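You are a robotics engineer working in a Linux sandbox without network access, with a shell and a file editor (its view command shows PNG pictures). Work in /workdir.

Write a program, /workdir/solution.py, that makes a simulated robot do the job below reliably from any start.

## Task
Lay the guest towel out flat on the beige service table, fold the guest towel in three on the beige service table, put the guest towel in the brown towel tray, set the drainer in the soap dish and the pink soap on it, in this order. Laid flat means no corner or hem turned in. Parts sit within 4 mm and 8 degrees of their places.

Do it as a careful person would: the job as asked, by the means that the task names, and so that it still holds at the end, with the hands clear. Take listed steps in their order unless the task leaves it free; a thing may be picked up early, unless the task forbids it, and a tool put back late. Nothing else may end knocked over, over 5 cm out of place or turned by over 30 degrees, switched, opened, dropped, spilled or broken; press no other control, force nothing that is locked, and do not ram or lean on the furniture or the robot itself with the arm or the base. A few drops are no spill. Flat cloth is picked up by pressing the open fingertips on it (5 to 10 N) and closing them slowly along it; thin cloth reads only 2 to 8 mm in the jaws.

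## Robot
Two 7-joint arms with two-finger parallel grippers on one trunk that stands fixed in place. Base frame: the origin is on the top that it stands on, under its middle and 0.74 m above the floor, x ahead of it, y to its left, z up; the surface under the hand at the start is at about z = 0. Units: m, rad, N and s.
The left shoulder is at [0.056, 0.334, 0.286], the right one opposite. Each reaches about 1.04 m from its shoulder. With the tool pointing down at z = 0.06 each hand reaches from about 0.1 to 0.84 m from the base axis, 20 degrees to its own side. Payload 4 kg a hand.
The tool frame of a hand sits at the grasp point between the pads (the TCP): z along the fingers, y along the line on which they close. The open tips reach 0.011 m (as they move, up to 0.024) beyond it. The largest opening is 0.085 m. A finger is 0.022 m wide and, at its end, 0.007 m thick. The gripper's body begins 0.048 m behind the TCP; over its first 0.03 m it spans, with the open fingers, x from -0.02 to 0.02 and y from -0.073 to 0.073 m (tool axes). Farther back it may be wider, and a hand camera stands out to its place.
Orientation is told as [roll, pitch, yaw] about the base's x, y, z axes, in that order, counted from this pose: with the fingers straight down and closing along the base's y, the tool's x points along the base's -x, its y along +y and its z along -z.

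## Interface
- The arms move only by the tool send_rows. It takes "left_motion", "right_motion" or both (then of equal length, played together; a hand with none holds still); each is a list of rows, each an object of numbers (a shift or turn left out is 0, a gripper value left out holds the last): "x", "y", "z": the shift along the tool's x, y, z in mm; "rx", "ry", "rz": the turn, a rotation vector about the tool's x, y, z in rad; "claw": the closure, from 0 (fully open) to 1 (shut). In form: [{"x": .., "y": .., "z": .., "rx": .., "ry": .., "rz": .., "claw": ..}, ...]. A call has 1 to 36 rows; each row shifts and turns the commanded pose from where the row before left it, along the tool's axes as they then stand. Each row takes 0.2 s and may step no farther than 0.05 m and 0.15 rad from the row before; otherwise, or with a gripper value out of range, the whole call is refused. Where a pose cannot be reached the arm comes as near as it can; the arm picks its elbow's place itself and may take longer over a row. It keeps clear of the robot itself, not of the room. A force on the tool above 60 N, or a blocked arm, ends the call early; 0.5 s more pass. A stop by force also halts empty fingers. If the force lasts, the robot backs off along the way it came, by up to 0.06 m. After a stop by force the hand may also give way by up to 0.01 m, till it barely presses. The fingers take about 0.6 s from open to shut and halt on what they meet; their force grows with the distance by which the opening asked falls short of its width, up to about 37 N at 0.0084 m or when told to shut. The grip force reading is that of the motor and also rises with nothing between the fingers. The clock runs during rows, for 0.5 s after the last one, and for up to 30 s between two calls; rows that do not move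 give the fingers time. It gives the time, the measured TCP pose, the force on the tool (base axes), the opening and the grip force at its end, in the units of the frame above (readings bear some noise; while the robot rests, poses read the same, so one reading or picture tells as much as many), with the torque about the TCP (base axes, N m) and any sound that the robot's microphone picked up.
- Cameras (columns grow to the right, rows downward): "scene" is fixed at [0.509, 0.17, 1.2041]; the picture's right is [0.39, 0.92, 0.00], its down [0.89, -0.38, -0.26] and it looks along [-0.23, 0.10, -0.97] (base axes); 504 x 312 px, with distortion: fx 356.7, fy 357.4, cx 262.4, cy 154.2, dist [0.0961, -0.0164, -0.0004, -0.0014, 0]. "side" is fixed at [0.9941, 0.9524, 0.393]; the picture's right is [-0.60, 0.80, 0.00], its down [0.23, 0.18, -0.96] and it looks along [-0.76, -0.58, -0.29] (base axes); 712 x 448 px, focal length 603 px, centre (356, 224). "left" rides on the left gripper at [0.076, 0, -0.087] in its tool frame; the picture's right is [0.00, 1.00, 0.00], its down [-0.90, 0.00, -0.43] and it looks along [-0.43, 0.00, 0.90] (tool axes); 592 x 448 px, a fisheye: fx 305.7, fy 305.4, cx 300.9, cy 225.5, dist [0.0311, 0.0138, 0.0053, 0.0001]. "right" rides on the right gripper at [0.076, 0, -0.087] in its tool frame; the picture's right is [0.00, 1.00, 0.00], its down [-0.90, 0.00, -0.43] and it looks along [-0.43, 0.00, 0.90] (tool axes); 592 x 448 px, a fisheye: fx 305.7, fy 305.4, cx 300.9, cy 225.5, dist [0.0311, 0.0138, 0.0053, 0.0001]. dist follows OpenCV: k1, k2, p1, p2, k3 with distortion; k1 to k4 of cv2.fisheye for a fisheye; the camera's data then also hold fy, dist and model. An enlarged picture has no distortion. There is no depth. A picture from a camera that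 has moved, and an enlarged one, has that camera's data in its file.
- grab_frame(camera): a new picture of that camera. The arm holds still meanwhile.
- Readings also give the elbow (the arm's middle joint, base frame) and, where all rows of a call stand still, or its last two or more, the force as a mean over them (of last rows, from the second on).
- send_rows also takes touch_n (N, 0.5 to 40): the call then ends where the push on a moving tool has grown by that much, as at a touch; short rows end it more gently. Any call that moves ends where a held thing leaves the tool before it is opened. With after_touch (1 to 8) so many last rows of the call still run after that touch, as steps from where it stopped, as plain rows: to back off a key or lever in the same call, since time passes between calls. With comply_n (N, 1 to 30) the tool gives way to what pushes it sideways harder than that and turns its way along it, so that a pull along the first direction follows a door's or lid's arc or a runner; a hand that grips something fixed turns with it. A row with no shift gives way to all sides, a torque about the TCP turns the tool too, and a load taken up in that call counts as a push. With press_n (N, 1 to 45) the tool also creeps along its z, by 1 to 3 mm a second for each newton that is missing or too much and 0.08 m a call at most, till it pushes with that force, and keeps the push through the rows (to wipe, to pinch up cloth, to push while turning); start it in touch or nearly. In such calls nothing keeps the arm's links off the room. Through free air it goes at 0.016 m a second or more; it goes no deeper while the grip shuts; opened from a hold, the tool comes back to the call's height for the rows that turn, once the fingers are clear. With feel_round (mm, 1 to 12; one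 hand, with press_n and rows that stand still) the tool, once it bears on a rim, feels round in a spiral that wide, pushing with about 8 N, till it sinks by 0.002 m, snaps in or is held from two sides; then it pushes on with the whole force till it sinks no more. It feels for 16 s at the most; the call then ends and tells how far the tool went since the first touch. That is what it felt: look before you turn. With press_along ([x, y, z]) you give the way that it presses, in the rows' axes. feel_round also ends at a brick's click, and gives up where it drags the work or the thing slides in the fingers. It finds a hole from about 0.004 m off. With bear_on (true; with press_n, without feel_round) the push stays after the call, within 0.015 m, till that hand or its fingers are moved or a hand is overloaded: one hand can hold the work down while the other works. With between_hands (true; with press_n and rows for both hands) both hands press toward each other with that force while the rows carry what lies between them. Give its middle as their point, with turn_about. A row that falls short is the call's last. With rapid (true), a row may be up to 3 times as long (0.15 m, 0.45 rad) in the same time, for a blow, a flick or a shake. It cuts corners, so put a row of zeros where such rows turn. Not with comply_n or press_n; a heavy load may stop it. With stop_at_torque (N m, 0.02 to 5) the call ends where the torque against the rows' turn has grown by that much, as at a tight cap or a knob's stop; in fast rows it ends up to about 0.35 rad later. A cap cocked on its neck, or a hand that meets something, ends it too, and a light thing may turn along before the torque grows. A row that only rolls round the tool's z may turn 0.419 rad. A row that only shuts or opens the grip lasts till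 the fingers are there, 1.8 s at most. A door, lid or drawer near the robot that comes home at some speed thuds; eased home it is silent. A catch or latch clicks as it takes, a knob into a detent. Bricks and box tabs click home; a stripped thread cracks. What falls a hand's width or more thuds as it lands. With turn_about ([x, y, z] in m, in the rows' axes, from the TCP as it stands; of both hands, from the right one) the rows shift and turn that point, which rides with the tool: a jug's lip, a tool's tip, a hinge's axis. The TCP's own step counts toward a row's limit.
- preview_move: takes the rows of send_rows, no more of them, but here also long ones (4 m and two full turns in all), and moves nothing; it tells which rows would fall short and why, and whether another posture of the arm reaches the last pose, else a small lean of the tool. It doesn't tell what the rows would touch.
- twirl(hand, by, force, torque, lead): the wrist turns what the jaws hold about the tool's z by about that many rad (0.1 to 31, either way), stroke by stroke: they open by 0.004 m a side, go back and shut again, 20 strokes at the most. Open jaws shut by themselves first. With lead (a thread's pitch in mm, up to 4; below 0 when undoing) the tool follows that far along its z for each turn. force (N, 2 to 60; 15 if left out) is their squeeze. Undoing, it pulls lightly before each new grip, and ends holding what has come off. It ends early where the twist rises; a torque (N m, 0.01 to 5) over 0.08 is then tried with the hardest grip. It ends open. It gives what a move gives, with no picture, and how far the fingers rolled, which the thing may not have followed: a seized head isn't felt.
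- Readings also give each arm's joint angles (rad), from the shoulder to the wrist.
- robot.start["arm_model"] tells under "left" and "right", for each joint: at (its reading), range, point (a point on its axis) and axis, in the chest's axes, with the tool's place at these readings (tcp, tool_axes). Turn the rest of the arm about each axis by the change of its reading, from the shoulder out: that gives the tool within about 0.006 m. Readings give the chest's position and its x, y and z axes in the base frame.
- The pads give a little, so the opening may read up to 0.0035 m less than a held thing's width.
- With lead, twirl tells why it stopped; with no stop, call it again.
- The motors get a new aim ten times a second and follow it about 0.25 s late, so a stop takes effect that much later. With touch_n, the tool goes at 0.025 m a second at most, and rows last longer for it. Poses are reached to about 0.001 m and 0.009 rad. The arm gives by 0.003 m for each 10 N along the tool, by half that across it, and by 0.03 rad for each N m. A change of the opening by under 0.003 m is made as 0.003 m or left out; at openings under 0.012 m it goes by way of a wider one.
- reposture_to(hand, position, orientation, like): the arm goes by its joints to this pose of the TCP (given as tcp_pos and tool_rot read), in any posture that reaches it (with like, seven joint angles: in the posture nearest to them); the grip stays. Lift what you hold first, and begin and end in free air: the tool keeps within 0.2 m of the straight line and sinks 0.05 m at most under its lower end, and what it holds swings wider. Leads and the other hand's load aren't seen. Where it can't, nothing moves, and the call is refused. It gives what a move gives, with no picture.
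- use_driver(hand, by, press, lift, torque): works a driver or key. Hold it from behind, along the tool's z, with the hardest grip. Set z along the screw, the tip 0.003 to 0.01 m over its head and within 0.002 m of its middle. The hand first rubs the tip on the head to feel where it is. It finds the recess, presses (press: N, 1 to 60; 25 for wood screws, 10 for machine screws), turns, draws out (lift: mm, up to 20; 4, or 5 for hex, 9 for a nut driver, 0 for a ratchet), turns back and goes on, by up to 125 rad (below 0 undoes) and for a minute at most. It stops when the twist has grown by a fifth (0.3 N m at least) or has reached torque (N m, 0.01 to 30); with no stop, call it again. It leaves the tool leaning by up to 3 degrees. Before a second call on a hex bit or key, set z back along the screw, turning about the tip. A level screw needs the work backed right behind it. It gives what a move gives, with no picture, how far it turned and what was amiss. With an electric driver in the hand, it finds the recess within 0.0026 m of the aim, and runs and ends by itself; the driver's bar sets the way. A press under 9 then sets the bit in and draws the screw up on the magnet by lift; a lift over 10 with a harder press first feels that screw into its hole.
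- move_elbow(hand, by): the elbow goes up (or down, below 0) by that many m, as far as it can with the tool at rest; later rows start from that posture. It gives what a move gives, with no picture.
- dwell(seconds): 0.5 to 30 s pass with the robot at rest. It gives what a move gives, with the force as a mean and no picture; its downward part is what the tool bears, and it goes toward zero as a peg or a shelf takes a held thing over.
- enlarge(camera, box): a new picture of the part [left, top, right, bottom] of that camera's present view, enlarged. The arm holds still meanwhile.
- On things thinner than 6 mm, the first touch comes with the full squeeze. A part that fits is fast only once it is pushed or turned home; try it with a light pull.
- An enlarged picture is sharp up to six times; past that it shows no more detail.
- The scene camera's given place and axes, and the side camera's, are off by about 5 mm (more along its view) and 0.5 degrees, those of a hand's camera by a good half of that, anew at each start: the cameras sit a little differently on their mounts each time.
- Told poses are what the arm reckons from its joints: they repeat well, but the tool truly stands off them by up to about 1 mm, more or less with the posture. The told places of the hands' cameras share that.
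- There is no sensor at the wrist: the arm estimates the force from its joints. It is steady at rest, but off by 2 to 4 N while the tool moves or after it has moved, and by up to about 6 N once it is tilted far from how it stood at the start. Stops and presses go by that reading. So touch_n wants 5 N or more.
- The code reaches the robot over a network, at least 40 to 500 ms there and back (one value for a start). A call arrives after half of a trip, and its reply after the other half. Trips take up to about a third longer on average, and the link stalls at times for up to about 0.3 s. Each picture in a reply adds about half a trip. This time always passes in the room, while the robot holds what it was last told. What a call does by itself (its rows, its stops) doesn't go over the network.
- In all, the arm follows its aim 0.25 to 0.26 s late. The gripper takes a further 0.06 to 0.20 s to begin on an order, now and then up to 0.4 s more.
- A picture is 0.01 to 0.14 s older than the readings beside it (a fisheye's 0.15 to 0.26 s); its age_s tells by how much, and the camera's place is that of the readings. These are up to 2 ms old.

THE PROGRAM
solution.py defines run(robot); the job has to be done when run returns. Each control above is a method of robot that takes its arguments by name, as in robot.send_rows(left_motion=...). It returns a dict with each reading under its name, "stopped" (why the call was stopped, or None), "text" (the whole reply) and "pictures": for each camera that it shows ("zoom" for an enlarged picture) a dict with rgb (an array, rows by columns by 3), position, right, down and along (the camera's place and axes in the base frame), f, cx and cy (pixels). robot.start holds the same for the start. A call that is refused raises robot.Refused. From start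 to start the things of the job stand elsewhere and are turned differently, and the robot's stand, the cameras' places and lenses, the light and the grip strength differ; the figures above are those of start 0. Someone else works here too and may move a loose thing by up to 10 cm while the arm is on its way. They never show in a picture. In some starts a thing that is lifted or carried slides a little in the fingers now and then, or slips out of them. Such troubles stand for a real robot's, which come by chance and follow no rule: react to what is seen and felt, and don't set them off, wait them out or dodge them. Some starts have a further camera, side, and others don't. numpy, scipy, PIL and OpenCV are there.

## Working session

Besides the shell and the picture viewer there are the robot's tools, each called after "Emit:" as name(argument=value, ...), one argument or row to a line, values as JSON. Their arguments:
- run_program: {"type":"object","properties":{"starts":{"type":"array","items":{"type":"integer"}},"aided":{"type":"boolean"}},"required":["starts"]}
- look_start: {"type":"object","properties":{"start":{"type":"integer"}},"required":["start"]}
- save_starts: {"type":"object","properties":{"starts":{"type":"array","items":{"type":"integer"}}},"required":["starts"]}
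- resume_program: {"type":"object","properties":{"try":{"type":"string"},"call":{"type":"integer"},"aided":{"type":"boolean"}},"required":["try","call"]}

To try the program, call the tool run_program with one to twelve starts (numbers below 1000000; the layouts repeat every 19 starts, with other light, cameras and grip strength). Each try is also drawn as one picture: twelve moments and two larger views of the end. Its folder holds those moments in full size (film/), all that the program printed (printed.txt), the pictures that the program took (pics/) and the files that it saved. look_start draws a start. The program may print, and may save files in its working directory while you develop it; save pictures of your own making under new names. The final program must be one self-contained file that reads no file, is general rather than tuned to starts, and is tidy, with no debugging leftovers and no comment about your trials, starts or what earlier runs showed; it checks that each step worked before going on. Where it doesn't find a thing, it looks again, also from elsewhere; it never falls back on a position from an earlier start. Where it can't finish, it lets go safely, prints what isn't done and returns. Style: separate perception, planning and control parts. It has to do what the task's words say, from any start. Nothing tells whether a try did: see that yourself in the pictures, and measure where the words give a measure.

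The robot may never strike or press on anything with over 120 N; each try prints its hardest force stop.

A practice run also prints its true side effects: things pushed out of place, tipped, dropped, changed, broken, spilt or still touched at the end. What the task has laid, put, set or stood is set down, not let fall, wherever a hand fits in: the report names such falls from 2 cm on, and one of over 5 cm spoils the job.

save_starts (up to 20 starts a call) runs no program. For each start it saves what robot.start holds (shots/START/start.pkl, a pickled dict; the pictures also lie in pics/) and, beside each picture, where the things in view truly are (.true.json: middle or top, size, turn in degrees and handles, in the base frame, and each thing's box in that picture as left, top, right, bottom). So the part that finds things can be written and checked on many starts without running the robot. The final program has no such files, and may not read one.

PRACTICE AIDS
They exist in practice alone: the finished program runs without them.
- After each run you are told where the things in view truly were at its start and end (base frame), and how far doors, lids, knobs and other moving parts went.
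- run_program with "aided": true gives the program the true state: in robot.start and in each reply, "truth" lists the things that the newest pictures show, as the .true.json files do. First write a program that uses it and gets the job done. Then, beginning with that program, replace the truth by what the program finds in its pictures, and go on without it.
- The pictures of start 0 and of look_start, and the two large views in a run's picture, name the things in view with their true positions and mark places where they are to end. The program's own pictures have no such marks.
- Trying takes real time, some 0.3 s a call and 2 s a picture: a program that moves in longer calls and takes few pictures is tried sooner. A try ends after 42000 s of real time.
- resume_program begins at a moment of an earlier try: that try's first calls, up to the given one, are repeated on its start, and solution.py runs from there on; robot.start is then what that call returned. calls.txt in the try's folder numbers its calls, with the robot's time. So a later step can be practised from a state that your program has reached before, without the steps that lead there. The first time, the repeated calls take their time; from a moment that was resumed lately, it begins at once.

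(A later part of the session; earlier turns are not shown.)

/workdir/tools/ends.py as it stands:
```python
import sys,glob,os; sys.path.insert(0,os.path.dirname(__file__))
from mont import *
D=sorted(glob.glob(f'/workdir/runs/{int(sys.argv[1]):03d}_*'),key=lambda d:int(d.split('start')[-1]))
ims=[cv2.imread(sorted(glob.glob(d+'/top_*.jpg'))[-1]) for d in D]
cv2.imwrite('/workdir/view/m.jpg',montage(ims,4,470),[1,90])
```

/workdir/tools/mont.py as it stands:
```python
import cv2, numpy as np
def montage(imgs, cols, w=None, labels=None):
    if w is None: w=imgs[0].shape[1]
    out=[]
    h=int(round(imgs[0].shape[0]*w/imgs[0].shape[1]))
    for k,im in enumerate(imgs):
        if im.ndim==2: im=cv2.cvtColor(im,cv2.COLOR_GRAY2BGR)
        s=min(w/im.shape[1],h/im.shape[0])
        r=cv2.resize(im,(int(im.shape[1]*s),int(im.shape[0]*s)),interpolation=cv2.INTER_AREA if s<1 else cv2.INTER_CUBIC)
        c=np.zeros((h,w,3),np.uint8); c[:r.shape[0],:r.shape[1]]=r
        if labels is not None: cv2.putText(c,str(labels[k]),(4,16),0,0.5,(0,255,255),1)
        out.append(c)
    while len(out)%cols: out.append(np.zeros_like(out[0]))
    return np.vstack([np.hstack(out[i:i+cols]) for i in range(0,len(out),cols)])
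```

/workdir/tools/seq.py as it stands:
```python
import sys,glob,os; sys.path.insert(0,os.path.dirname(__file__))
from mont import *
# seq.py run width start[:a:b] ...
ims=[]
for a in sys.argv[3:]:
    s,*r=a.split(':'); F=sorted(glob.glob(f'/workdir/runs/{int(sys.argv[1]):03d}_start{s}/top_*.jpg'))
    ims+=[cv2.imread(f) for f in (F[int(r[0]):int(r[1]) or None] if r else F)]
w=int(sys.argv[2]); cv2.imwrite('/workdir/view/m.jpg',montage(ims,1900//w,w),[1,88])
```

```bash
cd /workdir; sed -n 260,329p src/24_planner.py; sed -n 1,28p src/30_control.py; python3 tools/ends.py 22
```

```text
    def flat_places(self):
        """Middles and angles at which the towel can lie flat and be folded, with a cost."""
        layout = np.vstack([self.things[name].corners() for name in STANDING])
        if self._layout is None or norm(layout - self._layout).max() > 0.02:
            shape = Box(np.zeros(2), 0.0, TOWEL_LENGTH, TOWEL_WIDTH).corners()
            centres, angles = self.table().places(shape, np.arange(24) * math.pi / 24, 10, 120, 0.03)
            costs = self._folding_costs(np.vstack([centres, centres]), np.r_[angles, angles + math.pi], TOWEL_LENGTH)
            self._layout, self._flat = layout, (centres, angles, costs.reshape(2, -1).mean(0))
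        return self._flat

    def _roomiest(self, hold, ends, angles, costs, wanted=0.03):
        """The best of some places. A place is where the hands end, the way they drag and a cost."""
        costs = 0.5 * costs + wanted / 0.03 * crowding(self.table().least_room(hold.footprint, ends, angles), wanted)
        keep = np.argsort(costs)[:40]
        return ends[keep], angles[keep], costs[keep]

    def spreading_places(self, hold):
        """Places for a towel that may come out flat if it is held by a hem, else any with room."""
        side = np.abs(SPANS - hold.span).argmin()
        if side == 2 or abs(SPANS[side] - hold.span) > 0.04:
            ends, angles = self.table().places(hold.footprint, np.arange(24) * math.pi / 12, 4, 64, 0.08)
            return self._roomiest(hold, ends, angles, 0.0, 0.08)
        centres, angles, costs = (np.concatenate([part, part]) for part in self.flat_places())
        angles += side * math.pi / 2 + np.repeat((0, math.pi), len(angles) // 2)
        return self._roomiest(hold, centres + (hold.hang - GATHERED) / 2 * heading(angles), angles, costs)

    def folding_places(self, hold):
        """Places for a half folded towel, held by its fold, at which its other end can be folded."""
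        length = hold.hang + GATHERED
        shape = Box(np.zeros(2), 0.0, length, TOWEL_WIDTH).corners()
        centres, angles = self.table().places(shape, np.arange(24) * math.pi / 12, 12, 240, 0.03)
        ends = centres + (length / 2 - GATHERED) * heading(angles)
        return self._roomiest(hold, ends, angles, 2 * self._folding_costs(centres, angles, length))

    def tray_places(self):
        tray = self.things["towel tray"]
        angles = tray.angle + np.array([0.0, math.pi])
        return tray.centre + (TOWEL_WIDTH / 2 - PARCEL_DEPTH - 0.01) * heading(angles), angles, np.zeros(2)

    def lay(self, hold, places, floor=0.0):
        """Pinch the towel, lift it till it hangs free, and drag it out at one of the places."""
        grips = hold.grips
        place, other_way, *flips = variants(len(places[0]), 2, *[2] * len(grips))
        ends, drags, costs = (part[place] for part in places)
        lines = [bearing(b.spot - a.spot) for a, b in zip(grips, grips[::-1])] if hold.span else [grips[0].along]
        twists = [nearest_turn(line - grip.along, 0.0, 2 * math.pi) for line, grip in zip(lines, grips)]
        turn = turn_across(drags, lines[0], other_way)
        overturned = sum(grip.side * np.sin(drags - line - turn) > 0 for line, grip in zip(lines, grips))
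        costs = costs + overturned * (10.0 if hold.neat else 0.15 * hold.slack)
        options = []
        for hands in itertools.permutations(HANDS, len(grips)):
            pinches = {hand: grip_pose(hand, grip.spot, grip.along, grip.gap, flipped,
                                       grip.tilt * normal(heading(grip.along)))
                       for hand, grip, flipped in zip(hands, grips, flips)}
            stages = {**self._pinching(pinches, hold.pile),
                      **laying_stages(pinches, twists, hold, ends, drags, turn, floor)}
            options.append((stages, np.where(costs < 10, costs, np.inf)))
        return self.planner.choose(options)

    def lay_held(self, holders, hold):
        """Drag out the towel that these hands already hold up."""
        aim, places = self.planner.hands.aim, self.spreading_places(hold)
        place, other_way = variants(len(places[0]), 2)
        ends, drags, costs = (part[place] for part in places)
        line = bearing(aim["left"][XY] - aim["right"][XY]) if hold.span else aim[holders[0]][YAW]
        turn = turn_across(drags, line, other_way)
        held = {hand: aim[hand] for hand in holders}
        stages = laying_stages(held, (0.0, 0.0), hold, ends, drags, turn, shares=(0.25, 0.5, 0.75, 1.0))
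        return self.planner.choose([({"approach": self.planner.approach(held), **stages}, costs + 0.2 * np.abs(turn))])


# ======================================================================================
# Control
# ======================================================================================

class Slip(Setback):
    """What a hand held has left it."""


class Hands:
    """Drives the hands through poses and checks that they arrive."""

    def __init__(self, robot):
        self.robot, self.reading = robot, robot.start
        self.aim = {}
        for hand in HANDS:
            wrist = self.joints(hand)[6] * (1 if hand == "right" else -1)
            self.aim[hand] = self._measured(hand, easy_yaw(hand, self.place(hand)[XY]) + wrist,
                                            min(self.opening(hand), OPEN))

    def _turn(self, hand):
        return Rotation.from_euler("xyz", self.reading[hand + "_tool_rot"]).as_matrix()

    def place(self, hand):
        return np.array(self.reading[hand + "_tcp_pos"]) - TCP_TO_TIP * self._turn(hand)[:, 2]

    def joints(self, hand):
```

View /workdir/view/m.jpg

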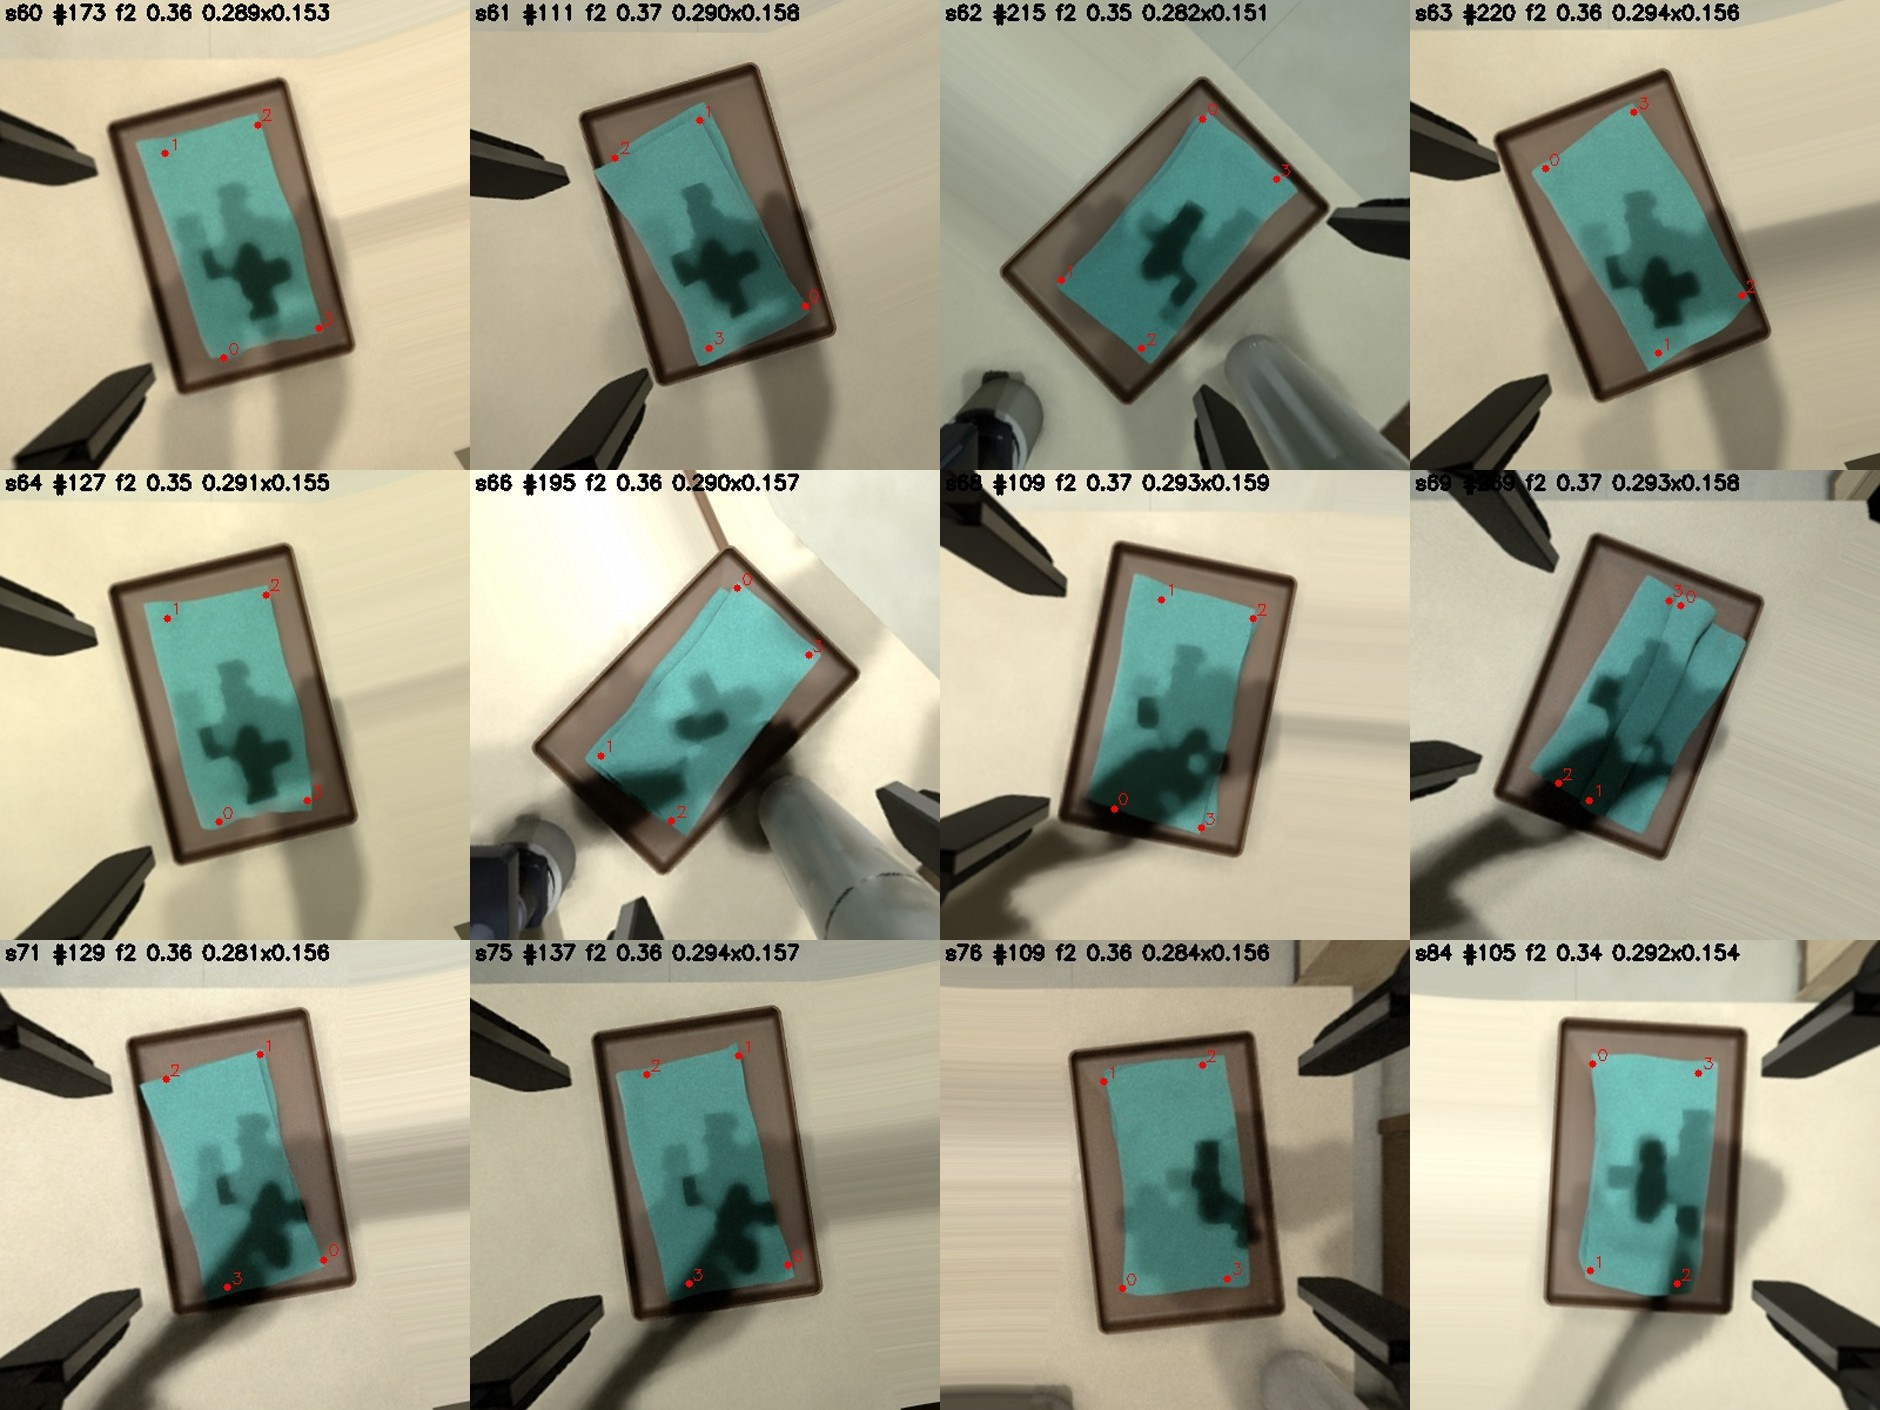

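```bash
cd /workdir; python3 tools/seq.py 22 470 69:6:0; grep -n "" runs/022_start69/log.txt | cut -c1-260 | sed -n '/\[225\]/,/LETGO/p' | head -50
```

```text
138:[225] t=551.0 wall=4858 folds 0 area 0.1199 box 0.449x0.285 open 1.0 top 0.013 sides [0.274 0.446 0.275 0.437] cz [0.003 0.003 0.003 0.003] FLAT {'tub': 0.022, 'towel tray': 0.007, 'soap tray': 0.067}
139:  > _fold [225]
140:     take corner dist [0.029, 0.034] {'r': (array([ 0.509, -0.269,  0.005,  4.346, -0.   , -0.   ]), array([ 0.333, -0.202,  0.022,  4.346,  0.395, -0.366])), 'l': (array([ 0.592, -0.053,  0.005,  4.346, -0.   , -0.   ]), array([ 0.416,  0.015,  0.022,  4.
141:     lower [230] right 0.0026 stopped in row 8 (right hand): the force on the tool changed by as much as was asked; the commanded pose now lies on the row's line, as far along as the tool got [0.1, -2.4, 4.5]
142:     lower [231] left 0.0018 stopped in row 8 (left hand): the force on the tool changed by as much as was asked; the commanded pose now lies on the row's line, as far along as the tool got [0.1, -0.9, 0.7]
143:     pinch [232] touch z 0.0011 -0.0002 dt 6.6 [(0.0032, 0.0069, 5.2), (0.0024, 0.0044, 22.3)]
144:     release [232] {'right': (0.0069, 5.2)}
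145:     tighten calls 2 dt 3.6 [(0.0048, 14.9), (0.0044, 23.0)]
146:     lifted [(0.0048, 15.3), (0.0044, 22.4)]
147:     release [236] {'right': (0.0048, 15.1), 'left': (0.0044, 23.0)}
148:[240] t=584.1 wall=5096 folds 1 area 0.0825 box 0.309x0.287 open 0.7 top 0.023 sides [0.275 0.18  0.265 0.18 ] cz [0.003 0.003 0.013 0.023]  
149:     NEAT True folds 1 L 0.301 W 0.282 dev 0.010 flap 0.1290000000000001 leeway 1.2 tray 0.376
150:  > _fold [240]
151:     take corner dist [0.031, 0.028] {'l': (array([0.237, 0.091, 0.005, 4.337, 0.   , 0.   ]), array([ 0.435,  0.013,  0.027,  4.337, -0.465,  0.183])), 'r': (array([ 0.151, -0.126,  0.005,  4.337, -0.073, -0.186]), array([ 0.349, -0.204,  0.027,  4.337, -
152:     lower [245] left 0.0020 stopped in row 7 (left hand): the force on the tool changed by as much as was asked; the commanded pose now lies on the row's line, as far along as the tool got [-1.3, -0.8, 1.3]
153:     lower [246] right 0.0023 stopped in row 7 (right hand): the force on the tool changed by as much as was asked; the commanded pose now lies on the row's line, as far along as the tool got [1.1, -1.7, 1.4]
154:     pinch [247] touch z 0.0005 0.0003 dt 6.4 [(0.0026, 0.0064, 8.3), (0.004, 0.006, 15.8)]
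155:     release [247] {'left': (0.0064, 8.3)}
156:     tighten calls 2 dt 3.4 [(0.0048, 22.8), (0.006, 16.2)]
157:     lifted [(0.0044, 22.9), (0.0053, 13.7)]
158:     release [251] {'left': (0.0044, 22.4), 'right': (0.0048, 13.5)}
159:[255] t=615.6 wall=5474 folds 2 area 0.0435 box 0.292x0.161 open 0.37 top 0.033 sides [0.274 0.116 0.262 0.089] cz [0.025 0.03  0.009 0.02 ]  
160:     NEAT True folds 2 L 0.156 W 0.288 dev 0.008 flap None leeway 1.2 tray 0.306
161:   find [257] towel tray h 0.44 match 0.97 [ 0.468 -0.412] err mm [-1.275 -2.113] deg -0.1 top 0.0
162:LOCATE [257] towel tray [ 0.468 -0.412] err mm [-1.275 -2.113] deg -0.1 top 0.0
163:  > _stow [257]
164:     take corner dist [0.056] {'r': (array([ 0.337, -0.203,  0.005,  2.718, -0.03 ,  0.178]), array([ 0.374, -0.376,  0.029,  1.203,  0.   ,  0.   ]))}
165:     lower [261] right 0.0029 stopped in row 9 (right hand): the force on the tool changed by as much as was asked; the commanded pose now lies on the row's line, as far along as the tool got [-0.3, -2.3, 1.6]
166:     pinch [262] touch z 0.0009 dt 2.3 [(0.0064, 0.0156, 22.2)]
167:     lifted [(0.0115, 20.1)]
168:     release [265] {'right': (0.0108, 17.8)}
169:[269] t=643.5 wall=5793 folds 2 area 0.0408 box 0.293x0.158 open 0.37 top 0.038 sides [0.274 0.047 0.272 0.02 ] cz [0.028 0.026 0.013 0.019]  
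170:     NEAT True folds 2 L 0.151 W 0.277 dev 0.010 flap 0.04400000000000001 leeway 1.2 tray -0.013
171:   find [271] towel tray h 0.44 match 0.68 [ 0.472 -0.407] err mm [2.756 3.051] deg 0.5 top 0.0
172:LOCATE [271] towel tray [ 0.472 -0.407] err mm [2.756 3.051] deg 0.5 top 0.0
173:   find [273] soap tray h 0.37 match 0.68 [0.577 0.202] err mm [-2.588  2.142] deg 0.3 top 0.0
174:LOCATE [273] soap tray [0.577 0.202] err mm [-2.588  2.142] deg 0.3 top 0.0
175:   find [275] dish h 0.37 match 0.94 [0.578 0.123] err mm [-2.357  2.77 ] deg 0.4 top 0.0
176:   find [277] dish h 0.21 match 0.91 [0.577 0.116] err mm [-2.634 -4.191] deg -0.2 top 0.0
177:   find [279] dish h 0.21 match 0.86 [0.58  0.118] err mm [-0.268 -1.785] deg -0.0 top 0.0
178:   find [281] dish h 0.21 match 0.98 [0.577 0.123] err mm [-2.788  2.5  ] deg 0.1 top 0.0
179:   find [283] dish h 0.21 match 0.91 [0.579 0.119] err mm [-1.492 -1.325] deg -0.1 top 0.0
180:INSPECT [283] t=669.7 dish err mm [-1.492 -1.325] deg -0.1 top 0.0 {'left': array([0.002, 0.002])}
181:   find [285] drainer h 0.37 match 0.79 [0.579 0.214] err mm [-1.132  0.408] deg -0.0 top 0.0
182:   find [287] drainer h 0.21 match 0.89 [0.579 0.213] err mm [-1.392 -0.746] deg 0.2 top 0.0
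183:INSPECT [287] t=674.0 drainer err mm [-1.392 -0.746] deg 0.2 top 0.0 {'left': array([0.002, 0.002])}
184:   find [289] soap h 0.37 match 0.82 [0.579 0.289] err mm [-1.245 -5.28 ] deg -0.3 top 20.0
185:   find [291] soap h 0.21 match 0.91 [0.579 0.293] err mm [-0.695 -1.152] deg -0.1 top 0.0
186:INSPECT [291] t=678.2 soap err mm [-0.695 -1.152] deg -0.1 top 0.0 {'left': array([0.002, 0.002])}
187:   find [293] drainer h 0.21 match 0.89 [0.579 0.212] err mm [-1.124 -1.81 ] deg 0.0 top 0.0
```

View /workdir/view/m.jpg

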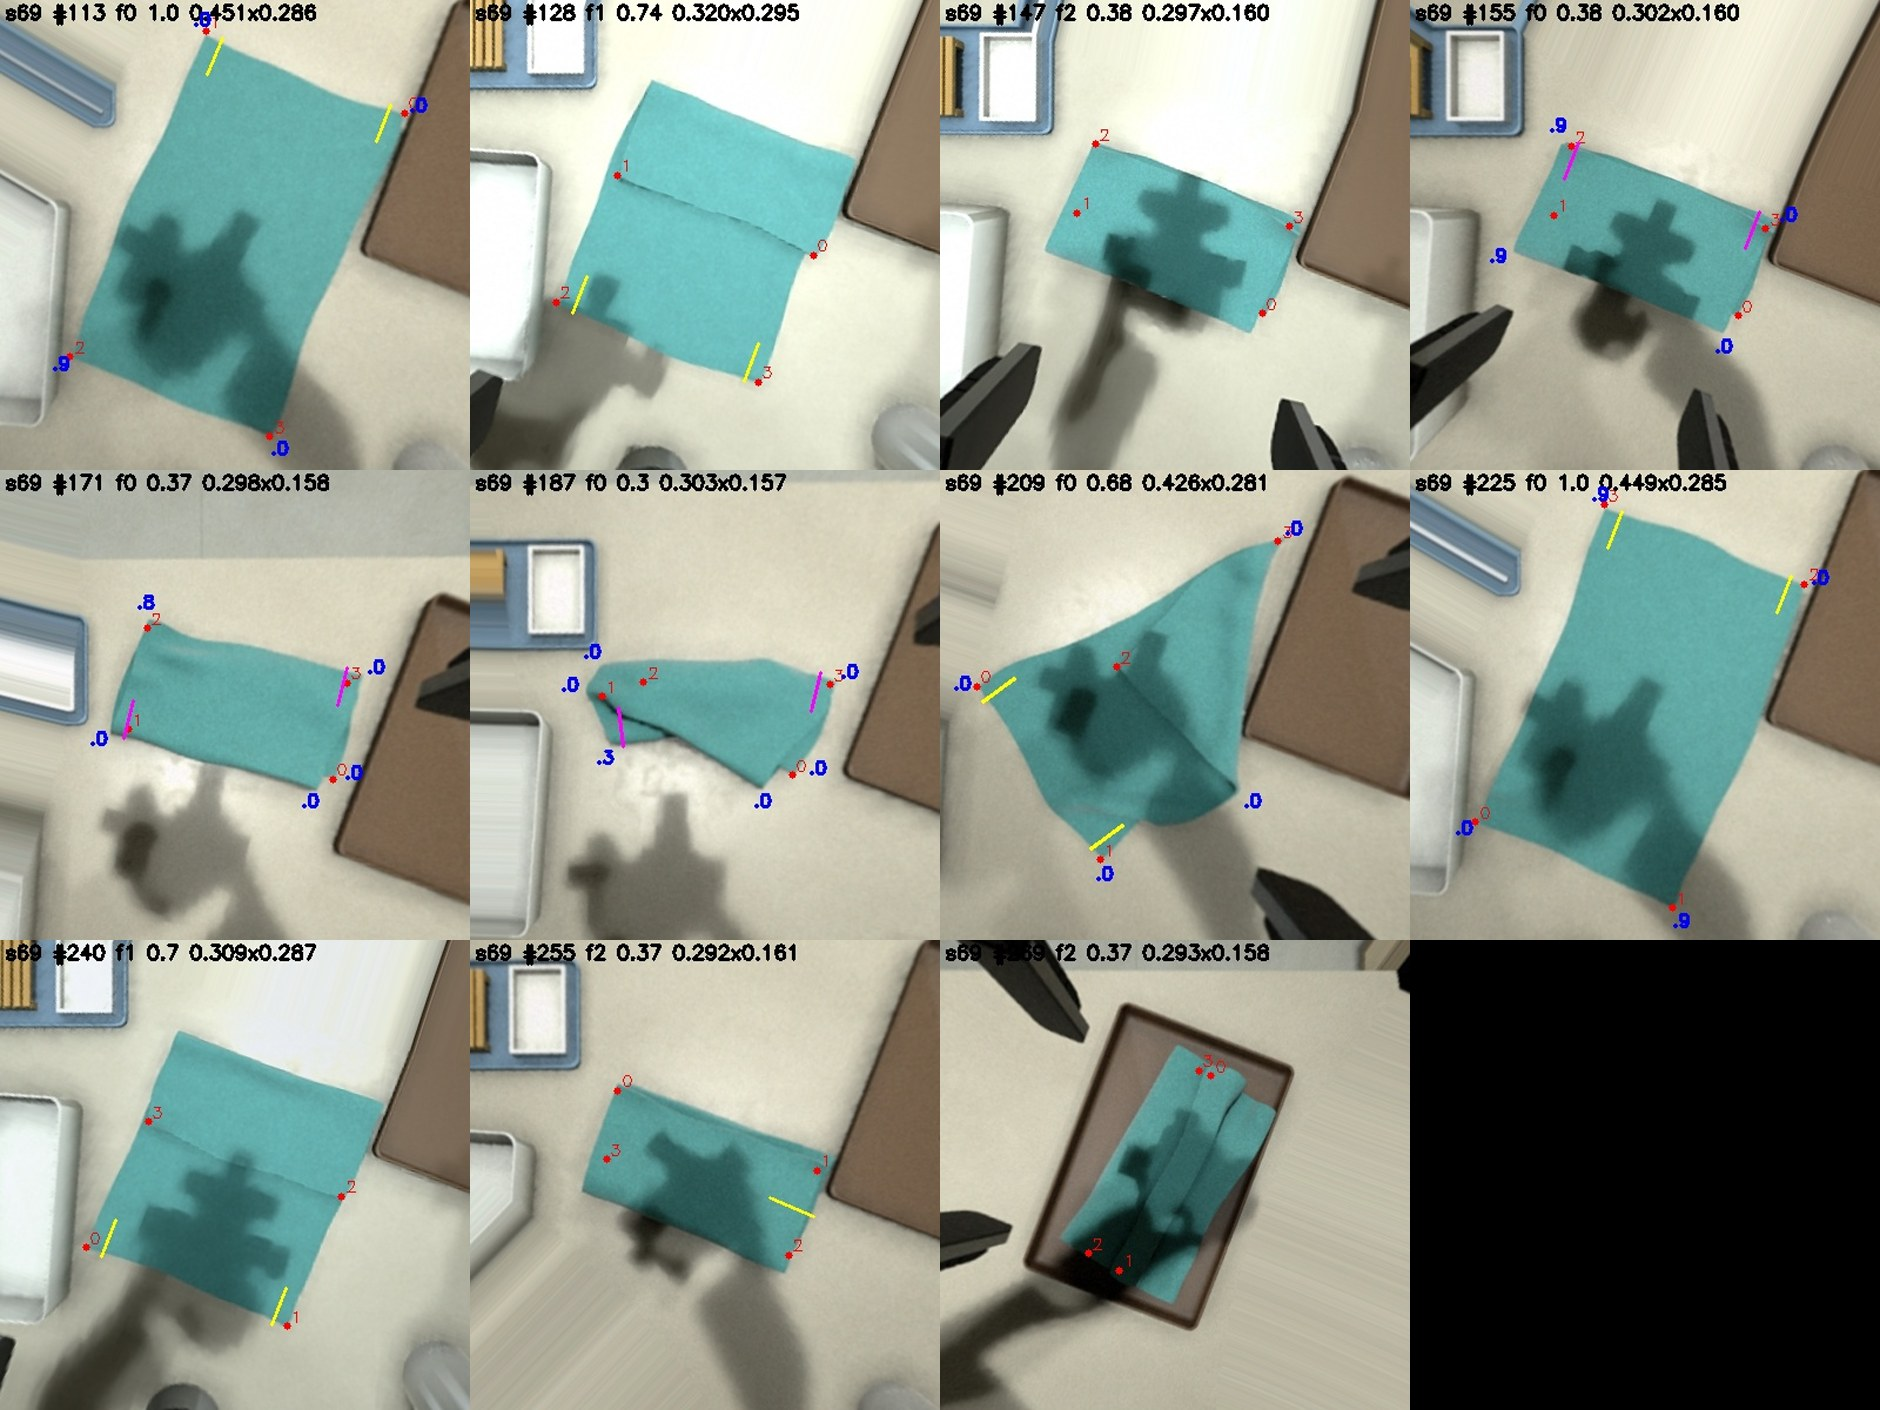

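```bash
cd /workdir; for r in 017 018 019 020 021 022; do for d in runs/${r}_*; do [ -f $d/log.txt ] && grep -H "NEAT" $d/log.txt | awk '$NF<0.05' | sed 's/log.txt: *//; s/runs\///' | cut -c1-150; done; done
```

```text
018_start38/NEAT True folds 2 L 0.158 W 0.289 dev 0.012 flap None leeway 1.0 tray 0.003
018_start38/NEAT True folds 2 L 0.159 W 0.290 dev 0.009 flap None leeway 1.0 tray -0.002
018_start39/NEAT True folds 2 L 0.163 W 0.292 dev 0.013 flap 0.1350000000000001 leeway 1.0 tray -0.005
018_start40/NEAT True folds 2 L 0.161 W 0.299 dev 0.015 flap None leeway 1.0 tray 0.009
018_start40/NEAT True folds 2 L 0.160 W 0.294 dev 0.013 flap None leeway 1.0 tray 0.004
018_start40/NEAT True folds 2 L 0.155 W 0.292 dev 0.013 flap None leeway 1.0 tray 0.006
018_start40/NEAT True folds 2 L 0.153 W 0.294 dev 0.014 flap None leeway 1.0 tray 0.003
018_start40/NEAT True folds 2 L 0.167 W 0.299 dev 0.015 flap None leeway 1.0 tray 0.007
018_start40/NEAT True folds 2 L 0.169 W 0.288 dev 0.017 flap 0.11600000000000008 leeway 1.0 tray 0.001
018_start40/NEAT True folds 2 L 0.148 W 0.289 dev 0.017 flap None leeway 1.0 tray 0.000
018_start40/NEAT False folds 2 L 0.149 W 0.290 dev 0.058 flap None leeway 1.0 tray 0.006
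018_start40/NEAT True folds 2 L 0.171 W 0.307 dev 0.022 flap None leeway 1.2 tray 0.015
018_start40/NEAT True folds 2 L 0.178 W 0.292 dev 0.021 flap 0.1380000000000001 leeway 1.2 tray 0.015
018_start40/NEAT False folds 2 L 0.174 W 0.284 dev 0.046 flap 0.048000000000000015 leeway 1.2 tray 0.015
018_start41/NEAT True folds 2 L 0.163 W 0.287 dev 0.011 flap None leeway 1.2 tray 0.001
018_start41/NEAT True folds 2 L 0.165 W 0.287 dev 0.011 flap None leeway 1.2 tray 0.000
018_start42/NEAT True folds 2 L 0.158 W 0.286 dev 0.009 flap 0.11500000000000007 leeway 1.2 tray 0.003
018_start42/NEAT True folds 2 L 0.155 W 0.290 dev 0.013 flap None leeway 1.2 tray -0.018
018_start43/NEAT True folds 2 L 0.170 W 0.285 dev 0.023 flap None leeway 1.2 tray 0.019
018_start43/NEAT False folds 2 L 0.231 W 0.234 dev 0.071 flap 0.03 leeway 1.2 tray 0.040
018_start43/NEAT True folds 2 L 0.155 W 0.285 dev 0.015 flap None leeway 1.4 tray 0.006
018_start43/NEAT True folds 2 L 0.143 W 0.288 dev 0.015 flap None leeway 1.4 tray 0.010
018_start43/NEAT True folds 2 L 0.140 W 0.288 dev 0.013 flap None leeway 1.4 tray -0.003
018_start44/NEAT True folds 2 L 0.158 W 0.292 dev 0.010 flap 0.1290000000000001 leeway 1.0 tray 0.002
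018_start44/NEAT True folds 2 L 0.158 W 0.299 dev 0.011 flap None leeway 1.0 tray -0.005
018_start45/NEAT True folds 2 L 0.148 W 0.291 dev 0.013 flap 0.08400000000000005 leeway 1.2 tray -0.017
018_start46/NEAT True folds 2 L 0.159 W 0.288 dev 0.013 flap None leeway 1.0 tray 0.000
018_start46/NEAT True folds 2 L 0.156 W 0.283 dev 0.011 flap None leeway 1.0 tray -0.015
018_start47/NEAT False folds 2 L 0.172 W 0.294 dev 0.023 flap None leeway 1.0 tray 0.011
018_start47/NEAT True folds 2 L 0.161 W 0.293 dev 0.010 flap None leeway 1.2 tray -0.008
018_start48/NEAT True folds 2 L 0.157 W 0.303 dev 0.009 flap None leeway 1.2 tray -0.013
018_start49/NEAT True folds 2 L 0.166 W 0.295 dev 0.019 flap 0.1320000000000001 leeway 1.0 tray 0.002
018_start49/NEAT True folds 2 L 0.167 W 0.293 dev 0.019 flap 0.1350000000000001 leeway 1.0 tray -0.009
020_start50/NEAT True folds 2 L 0.157 W 0.282 dev 0.009 flap None leeway 1.0 tray -0.019
020_start51/NEAT True folds 2 L 0.148 W 0.284 dev 0.013 flap 0.04300000000000001 leeway 1.0 tray 0.016
020_start51/NEAT False folds 2 L 0.177 W 0.279 dev 0.023 flap None leeway 1.0 tray -0.011
020_start51/NEAT True folds 2 L 0.151 W 0.273 dev 0.008 flap None leeway 1.2 tray -0.008
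020_start52/NEAT True folds 2 L 0.157 W 0.289 dev 0.010 flap None leeway 1.0 tray -0.017
020_start53/NEAT True folds 2 L 0.153 W 0.275 dev 0.008 flap None leeway 1.0 tray -0.028
020_start54/NEAT True folds 2 L 0.168 W 0.272 dev 0.020 flap None leeway 1.2 tray -0.018
020_start55/NEAT True folds 2 L 0.153 W 0.281 dev 0.012 flap None leeway 1.2 tray 0.003
020_start55/NEAT True folds 2 L 0.152 W 0.284 dev 0.011 flap None leeway 1.2 tray -0.005
020_start56/NEAT False folds 2 L 0.176 W 0.271 dev 0.029 flap None leeway 1.0 tray -0.007
020_start56/NEAT True folds 2 L 0.169 W 0.274 dev 0.016 flap None leeway 1.2 tray -0.018
020_start57/NEAT True folds 2 L 0.152 W 0.282 dev 0.011 flap None leeway 1.2 tray -0.019
020_start58/NEAT True folds 2 L 0.153 W 0.286 dev 0.016 flap 0.12800000000000009 leeway 1.0 tray -0.014
020_start59/NEAT True folds 2 L 0.152 W 0.271 dev 0.010 flap None leeway 1.0 tray -0.025
020_start65/NEAT True folds 2 L 0.148 W 0.281 dev 0.012 flap None leeway 1.2 tray -0.016
020_start67/NEAT True folds 2 L 0.162 W 0.279 dev 0.015 flap None leeway 1.2 tray -0.024
021_start54/NEAT True folds 2 L 0.149 W 0.278 dev 0.005 flap None leeway 1.0 tray -0.027
022_start60/NEAT True folds 2 L 0.151 W 0.277 dev 0.008 flap None leeway 1.0 tray -0.030
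022_start61/NEAT True folds 2 L 0.152 W 0.285 dev 0.011 flap None leeway 1.0 tray -0.001
022_start62/NEAT True folds 2 L 0.146 W 0.280 dev 0.005 flap None leeway 1.0 tray -0.017
022_start63/NEAT True folds 2 L 0.153 W 0.287 dev 0.010 flap None leeway 1.0 tray -0.012
022_start64/NEAT True folds 2 L 0.152 W 0.274 dev 0.010 flap None leeway 1.0 tray -0.027
022_start66/NEAT True folds 2 L 0.150 W 0.287 dev 0.013 flap None leeway 1.0 tray -0.016
022_start68/NEAT True folds 2 L 0.155 W 0.282 dev 0.009 flap None leeway 1.0 tray -0.026
022_start69/NEAT True folds 2 L 0.151 W 0.277 dev 0.010 flap 0.04400000000000001 leeway 1.2 tray -0.013
022_start71/NEAT True folds 2 L 0.148 W 0.277 dev 0.007 flap None leeway 1.0 tray -0.009
022_start75/NEAT True folds 2 L 0.154 W 0.286 dev 0.005 flap None leeway 1.0 tray -0.017
022_start76/NEAT True folds 2 L 0.152 W 0.281 dev 0.008 flap None leeway 1.0 tray -0.025
022_start84/NEAT True folds 2 L 0.151 W 0.284 dev 0.011 flap 0.03 leeway 1.0 tray -0.018
```

```bash
cd /workdir; python3 dev/t22.py 22 2>&1 | tail -30; for d in runs/022_*; do echo "== $d"; grep -E "LETGO|STATE|NEAT False" $d/log.txt | cut -c1-200; done
```

```text
Traceback (most recent call last):
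  File "/workdir/dev/t22.py", line 3, in <module>
    for run in eval(sys.argv[1]):
               ~~~~^^^^^^^^^^^^^
TypeError: 'int' object is not iterable
== runs/022_start60
LETGO [227] NoneType: None {'left': 0.085, 'right': 0.085}
  STATE {'drainer': (array([-1.,  0.]), 0.0, 0.029), 'soap': (array([-2.,  1.]), 0.0, 0.051)} wall 4028 cpu 33
== runs/022_start61
LETGO [165] NoneType: None {'left': 0.0849, 'right': 0.0853}
  STATE {'drainer': (array([ 0., -1.]), 0.0, 0.029), 'soap': (array([-1.,  1.]), 0.0, 0.051)} wall 2975 cpu 24
== runs/022_start62
LETGO [258] <run_path>.Setback: the soap is not where it was seen {'left': 0.0849, 'right': 0.0851}
  STATE {'drainer': (array([0., 0.]), 0.0, 0.029), 'soap': (array([71., 75.]), -1.0, 0.026)} wall 5527 cpu 37
LETGO [282] NoneType: None {'left': 0.0851, 'right': 0.0851}
  STATE {'drainer': (array([0., 0.]), 0.0, 0.029), 'soap': (array([ 2., -2.]), 0.0, 0.051)} wall 5696 cpu 38
== runs/022_start63
LETGO [41] <run_path>.Slip: the load slipped out of the fingers {'left': 0.05, 'right': 0.05}
  STATE {'drainer': (array([ 0., 94.]), 0.0, 0.024), 'soap': (array([ 0., 80.]), 0.0, 0.026)} wall 922 cpu 14
LETGO [88] <run_path>.Setback: a pinch came up empty {'left': 0.0, 'right': 0.0046}
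  STATE {'drainer': (array([ 0., 94.]), 0.0, 0.024), 'soap': (array([ 0., 80.]), 0.0, 0.026)} wall 1947 cpu 22
LETGO [106] <run_path>.Setback: a pinch came up empty {'left': 0.0, 'right': 0.0066}
  STATE {'drainer': (array([ 0., 94.]), 0.0, 0.024), 'soap': (array([ 0., 80.]), 0.0, 0.026)} wall 2246 cpu 27
LETGO [274] NoneType: None {'left': 0.0847, 'right': 0.0851}
  STATE {'drainer': (array([0., 0.]), 0.0, 0.029), 'soap': (array([ 2., -1.]), 0.0, 0.051)} wall 4672 cpu 44
== runs/022_start64
LETGO [174] <run_path>.Slip: the load slipped out of the fingers {'left': 0.0, 'right': 0.0847}
  STATE {'drainer': (array([ 0., -1.]), 0.0, 0.029), 'soap': (array([ -2., 172.]), -22.0, 0.026)} wall 2997 cpu 26
LETGO [197] NoneType: None {'left': 0.0847, 'right': 0.0847}
  STATE {'drainer': (array([ 0., -1.]), 0.0, 0.029), 'soap': (array([ 0., -1.]), 0.0, 0.051)} wall 3081 cpu 27
== runs/022_start66
LETGO [59] <run_path>.Setback: a pinch came up empty {'left': 0.0, 'right': 0.0053}
  STATE {'drainer': (array([67., 66.]), 0.0, 0.024), 'soap': (array([56., 57.]), 0.0, 0.026)} wall 1567 cpu 17
LETGO [249] NoneType: None {'left': 0.0852, 'right': 0.0848}
  STATE {'drainer': (array([1., 0.]), -1.0, 0.029), 'soap': (array([1., 0.]), 0.0, 0.051)} wall 4577 cpu 34
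== runs/022_start68
LETGO [163] NoneType: None {'left': 0.0849, 'right': 0.0853}
  STATE {'drainer': (array([ 0., -1.]), 0.0, 0.029), 'soap': (array([1., 0.]), 1.0, 0.051)} wall 2632 cpu 25
== runs/022_start69
LETGO [149] <run_path>.Setback: found no way to carry the towel to the tray {'left': 0.0851, 'right': 0.0849}
  STATE {'drainer': (array([ 0., 94.]), 0.0, 0.024), 'soap': (array([ 0., 80.]), 0.0, 0.026)} wall 3226 cpu 25
LETGO [323] NoneType: None {'left': 0.0851, 'right': 0.0849}
  STATE {'drainer': (array([0., 0.]), 0.0, 0.029), 'soap': (array([-1.,  0.]), 0.0, 0.051)} wall 6190 cpu 39
== runs/022_start71
LETGO [183] NoneType: None {'left': 0.0848, 'right': 0.0848}
  STATE {'drainer': (array([-1., -2.]), 0.0, 0.029), 'soap': (array([-1.,  0.]), 0.0, 0.051)} wall 3096 cpu 27
== runs/022_start75
LETGO [67] <run_path>.Setback: a pinch came up empty {'left': 0.006, 'right': 0.0}
  STATE {'drainer': (array([ 0., 94.]), 0.0, 0.024), 'soap': (array([ 0., 80.]), 0.0, 0.026)} wall 1470 cpu 18
LETGO [172] <run_path>.Setback: the drainer did not come to stand in its place {'left': 0.0568, 'right': 0.0848}
  STATE {'drainer': (array([ 0., 94.]), 0.0, 0.024), 'soap': (array([ 1., 81.]), 0.0, 0.026)} wall 2957 cpu 28
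LETGO [210] NoneType: None {'left': 0.0848, 'right': 0.0848}
  STATE {'drainer': (array([ 0., -1.]), 0.0, 0.029), 'soap': (array([1., 0.]), 0.0, 0.051)} wall 3089 cpu 30
== runs/022_start76
LETGO [163] NoneType: None {'left': 0.085, 'right': 0.085}
  STATE {'drainer': (array([0., 1.]), 0.0, 0.029), 'soap': (array([ 0., -1.]), 0.0, 0.051)} wall 2680 cpu 25
== runs/022_start84
LETGO [159] NoneType: None {'left': 0.0852, 'right': 0.0852}
  STATE {'drainer': (array([-1.,  1.]), 0.0, 0.029), 'soap': (array([1., 1.]), 0.0, 0.051)} wall 2474 cpu 26
```

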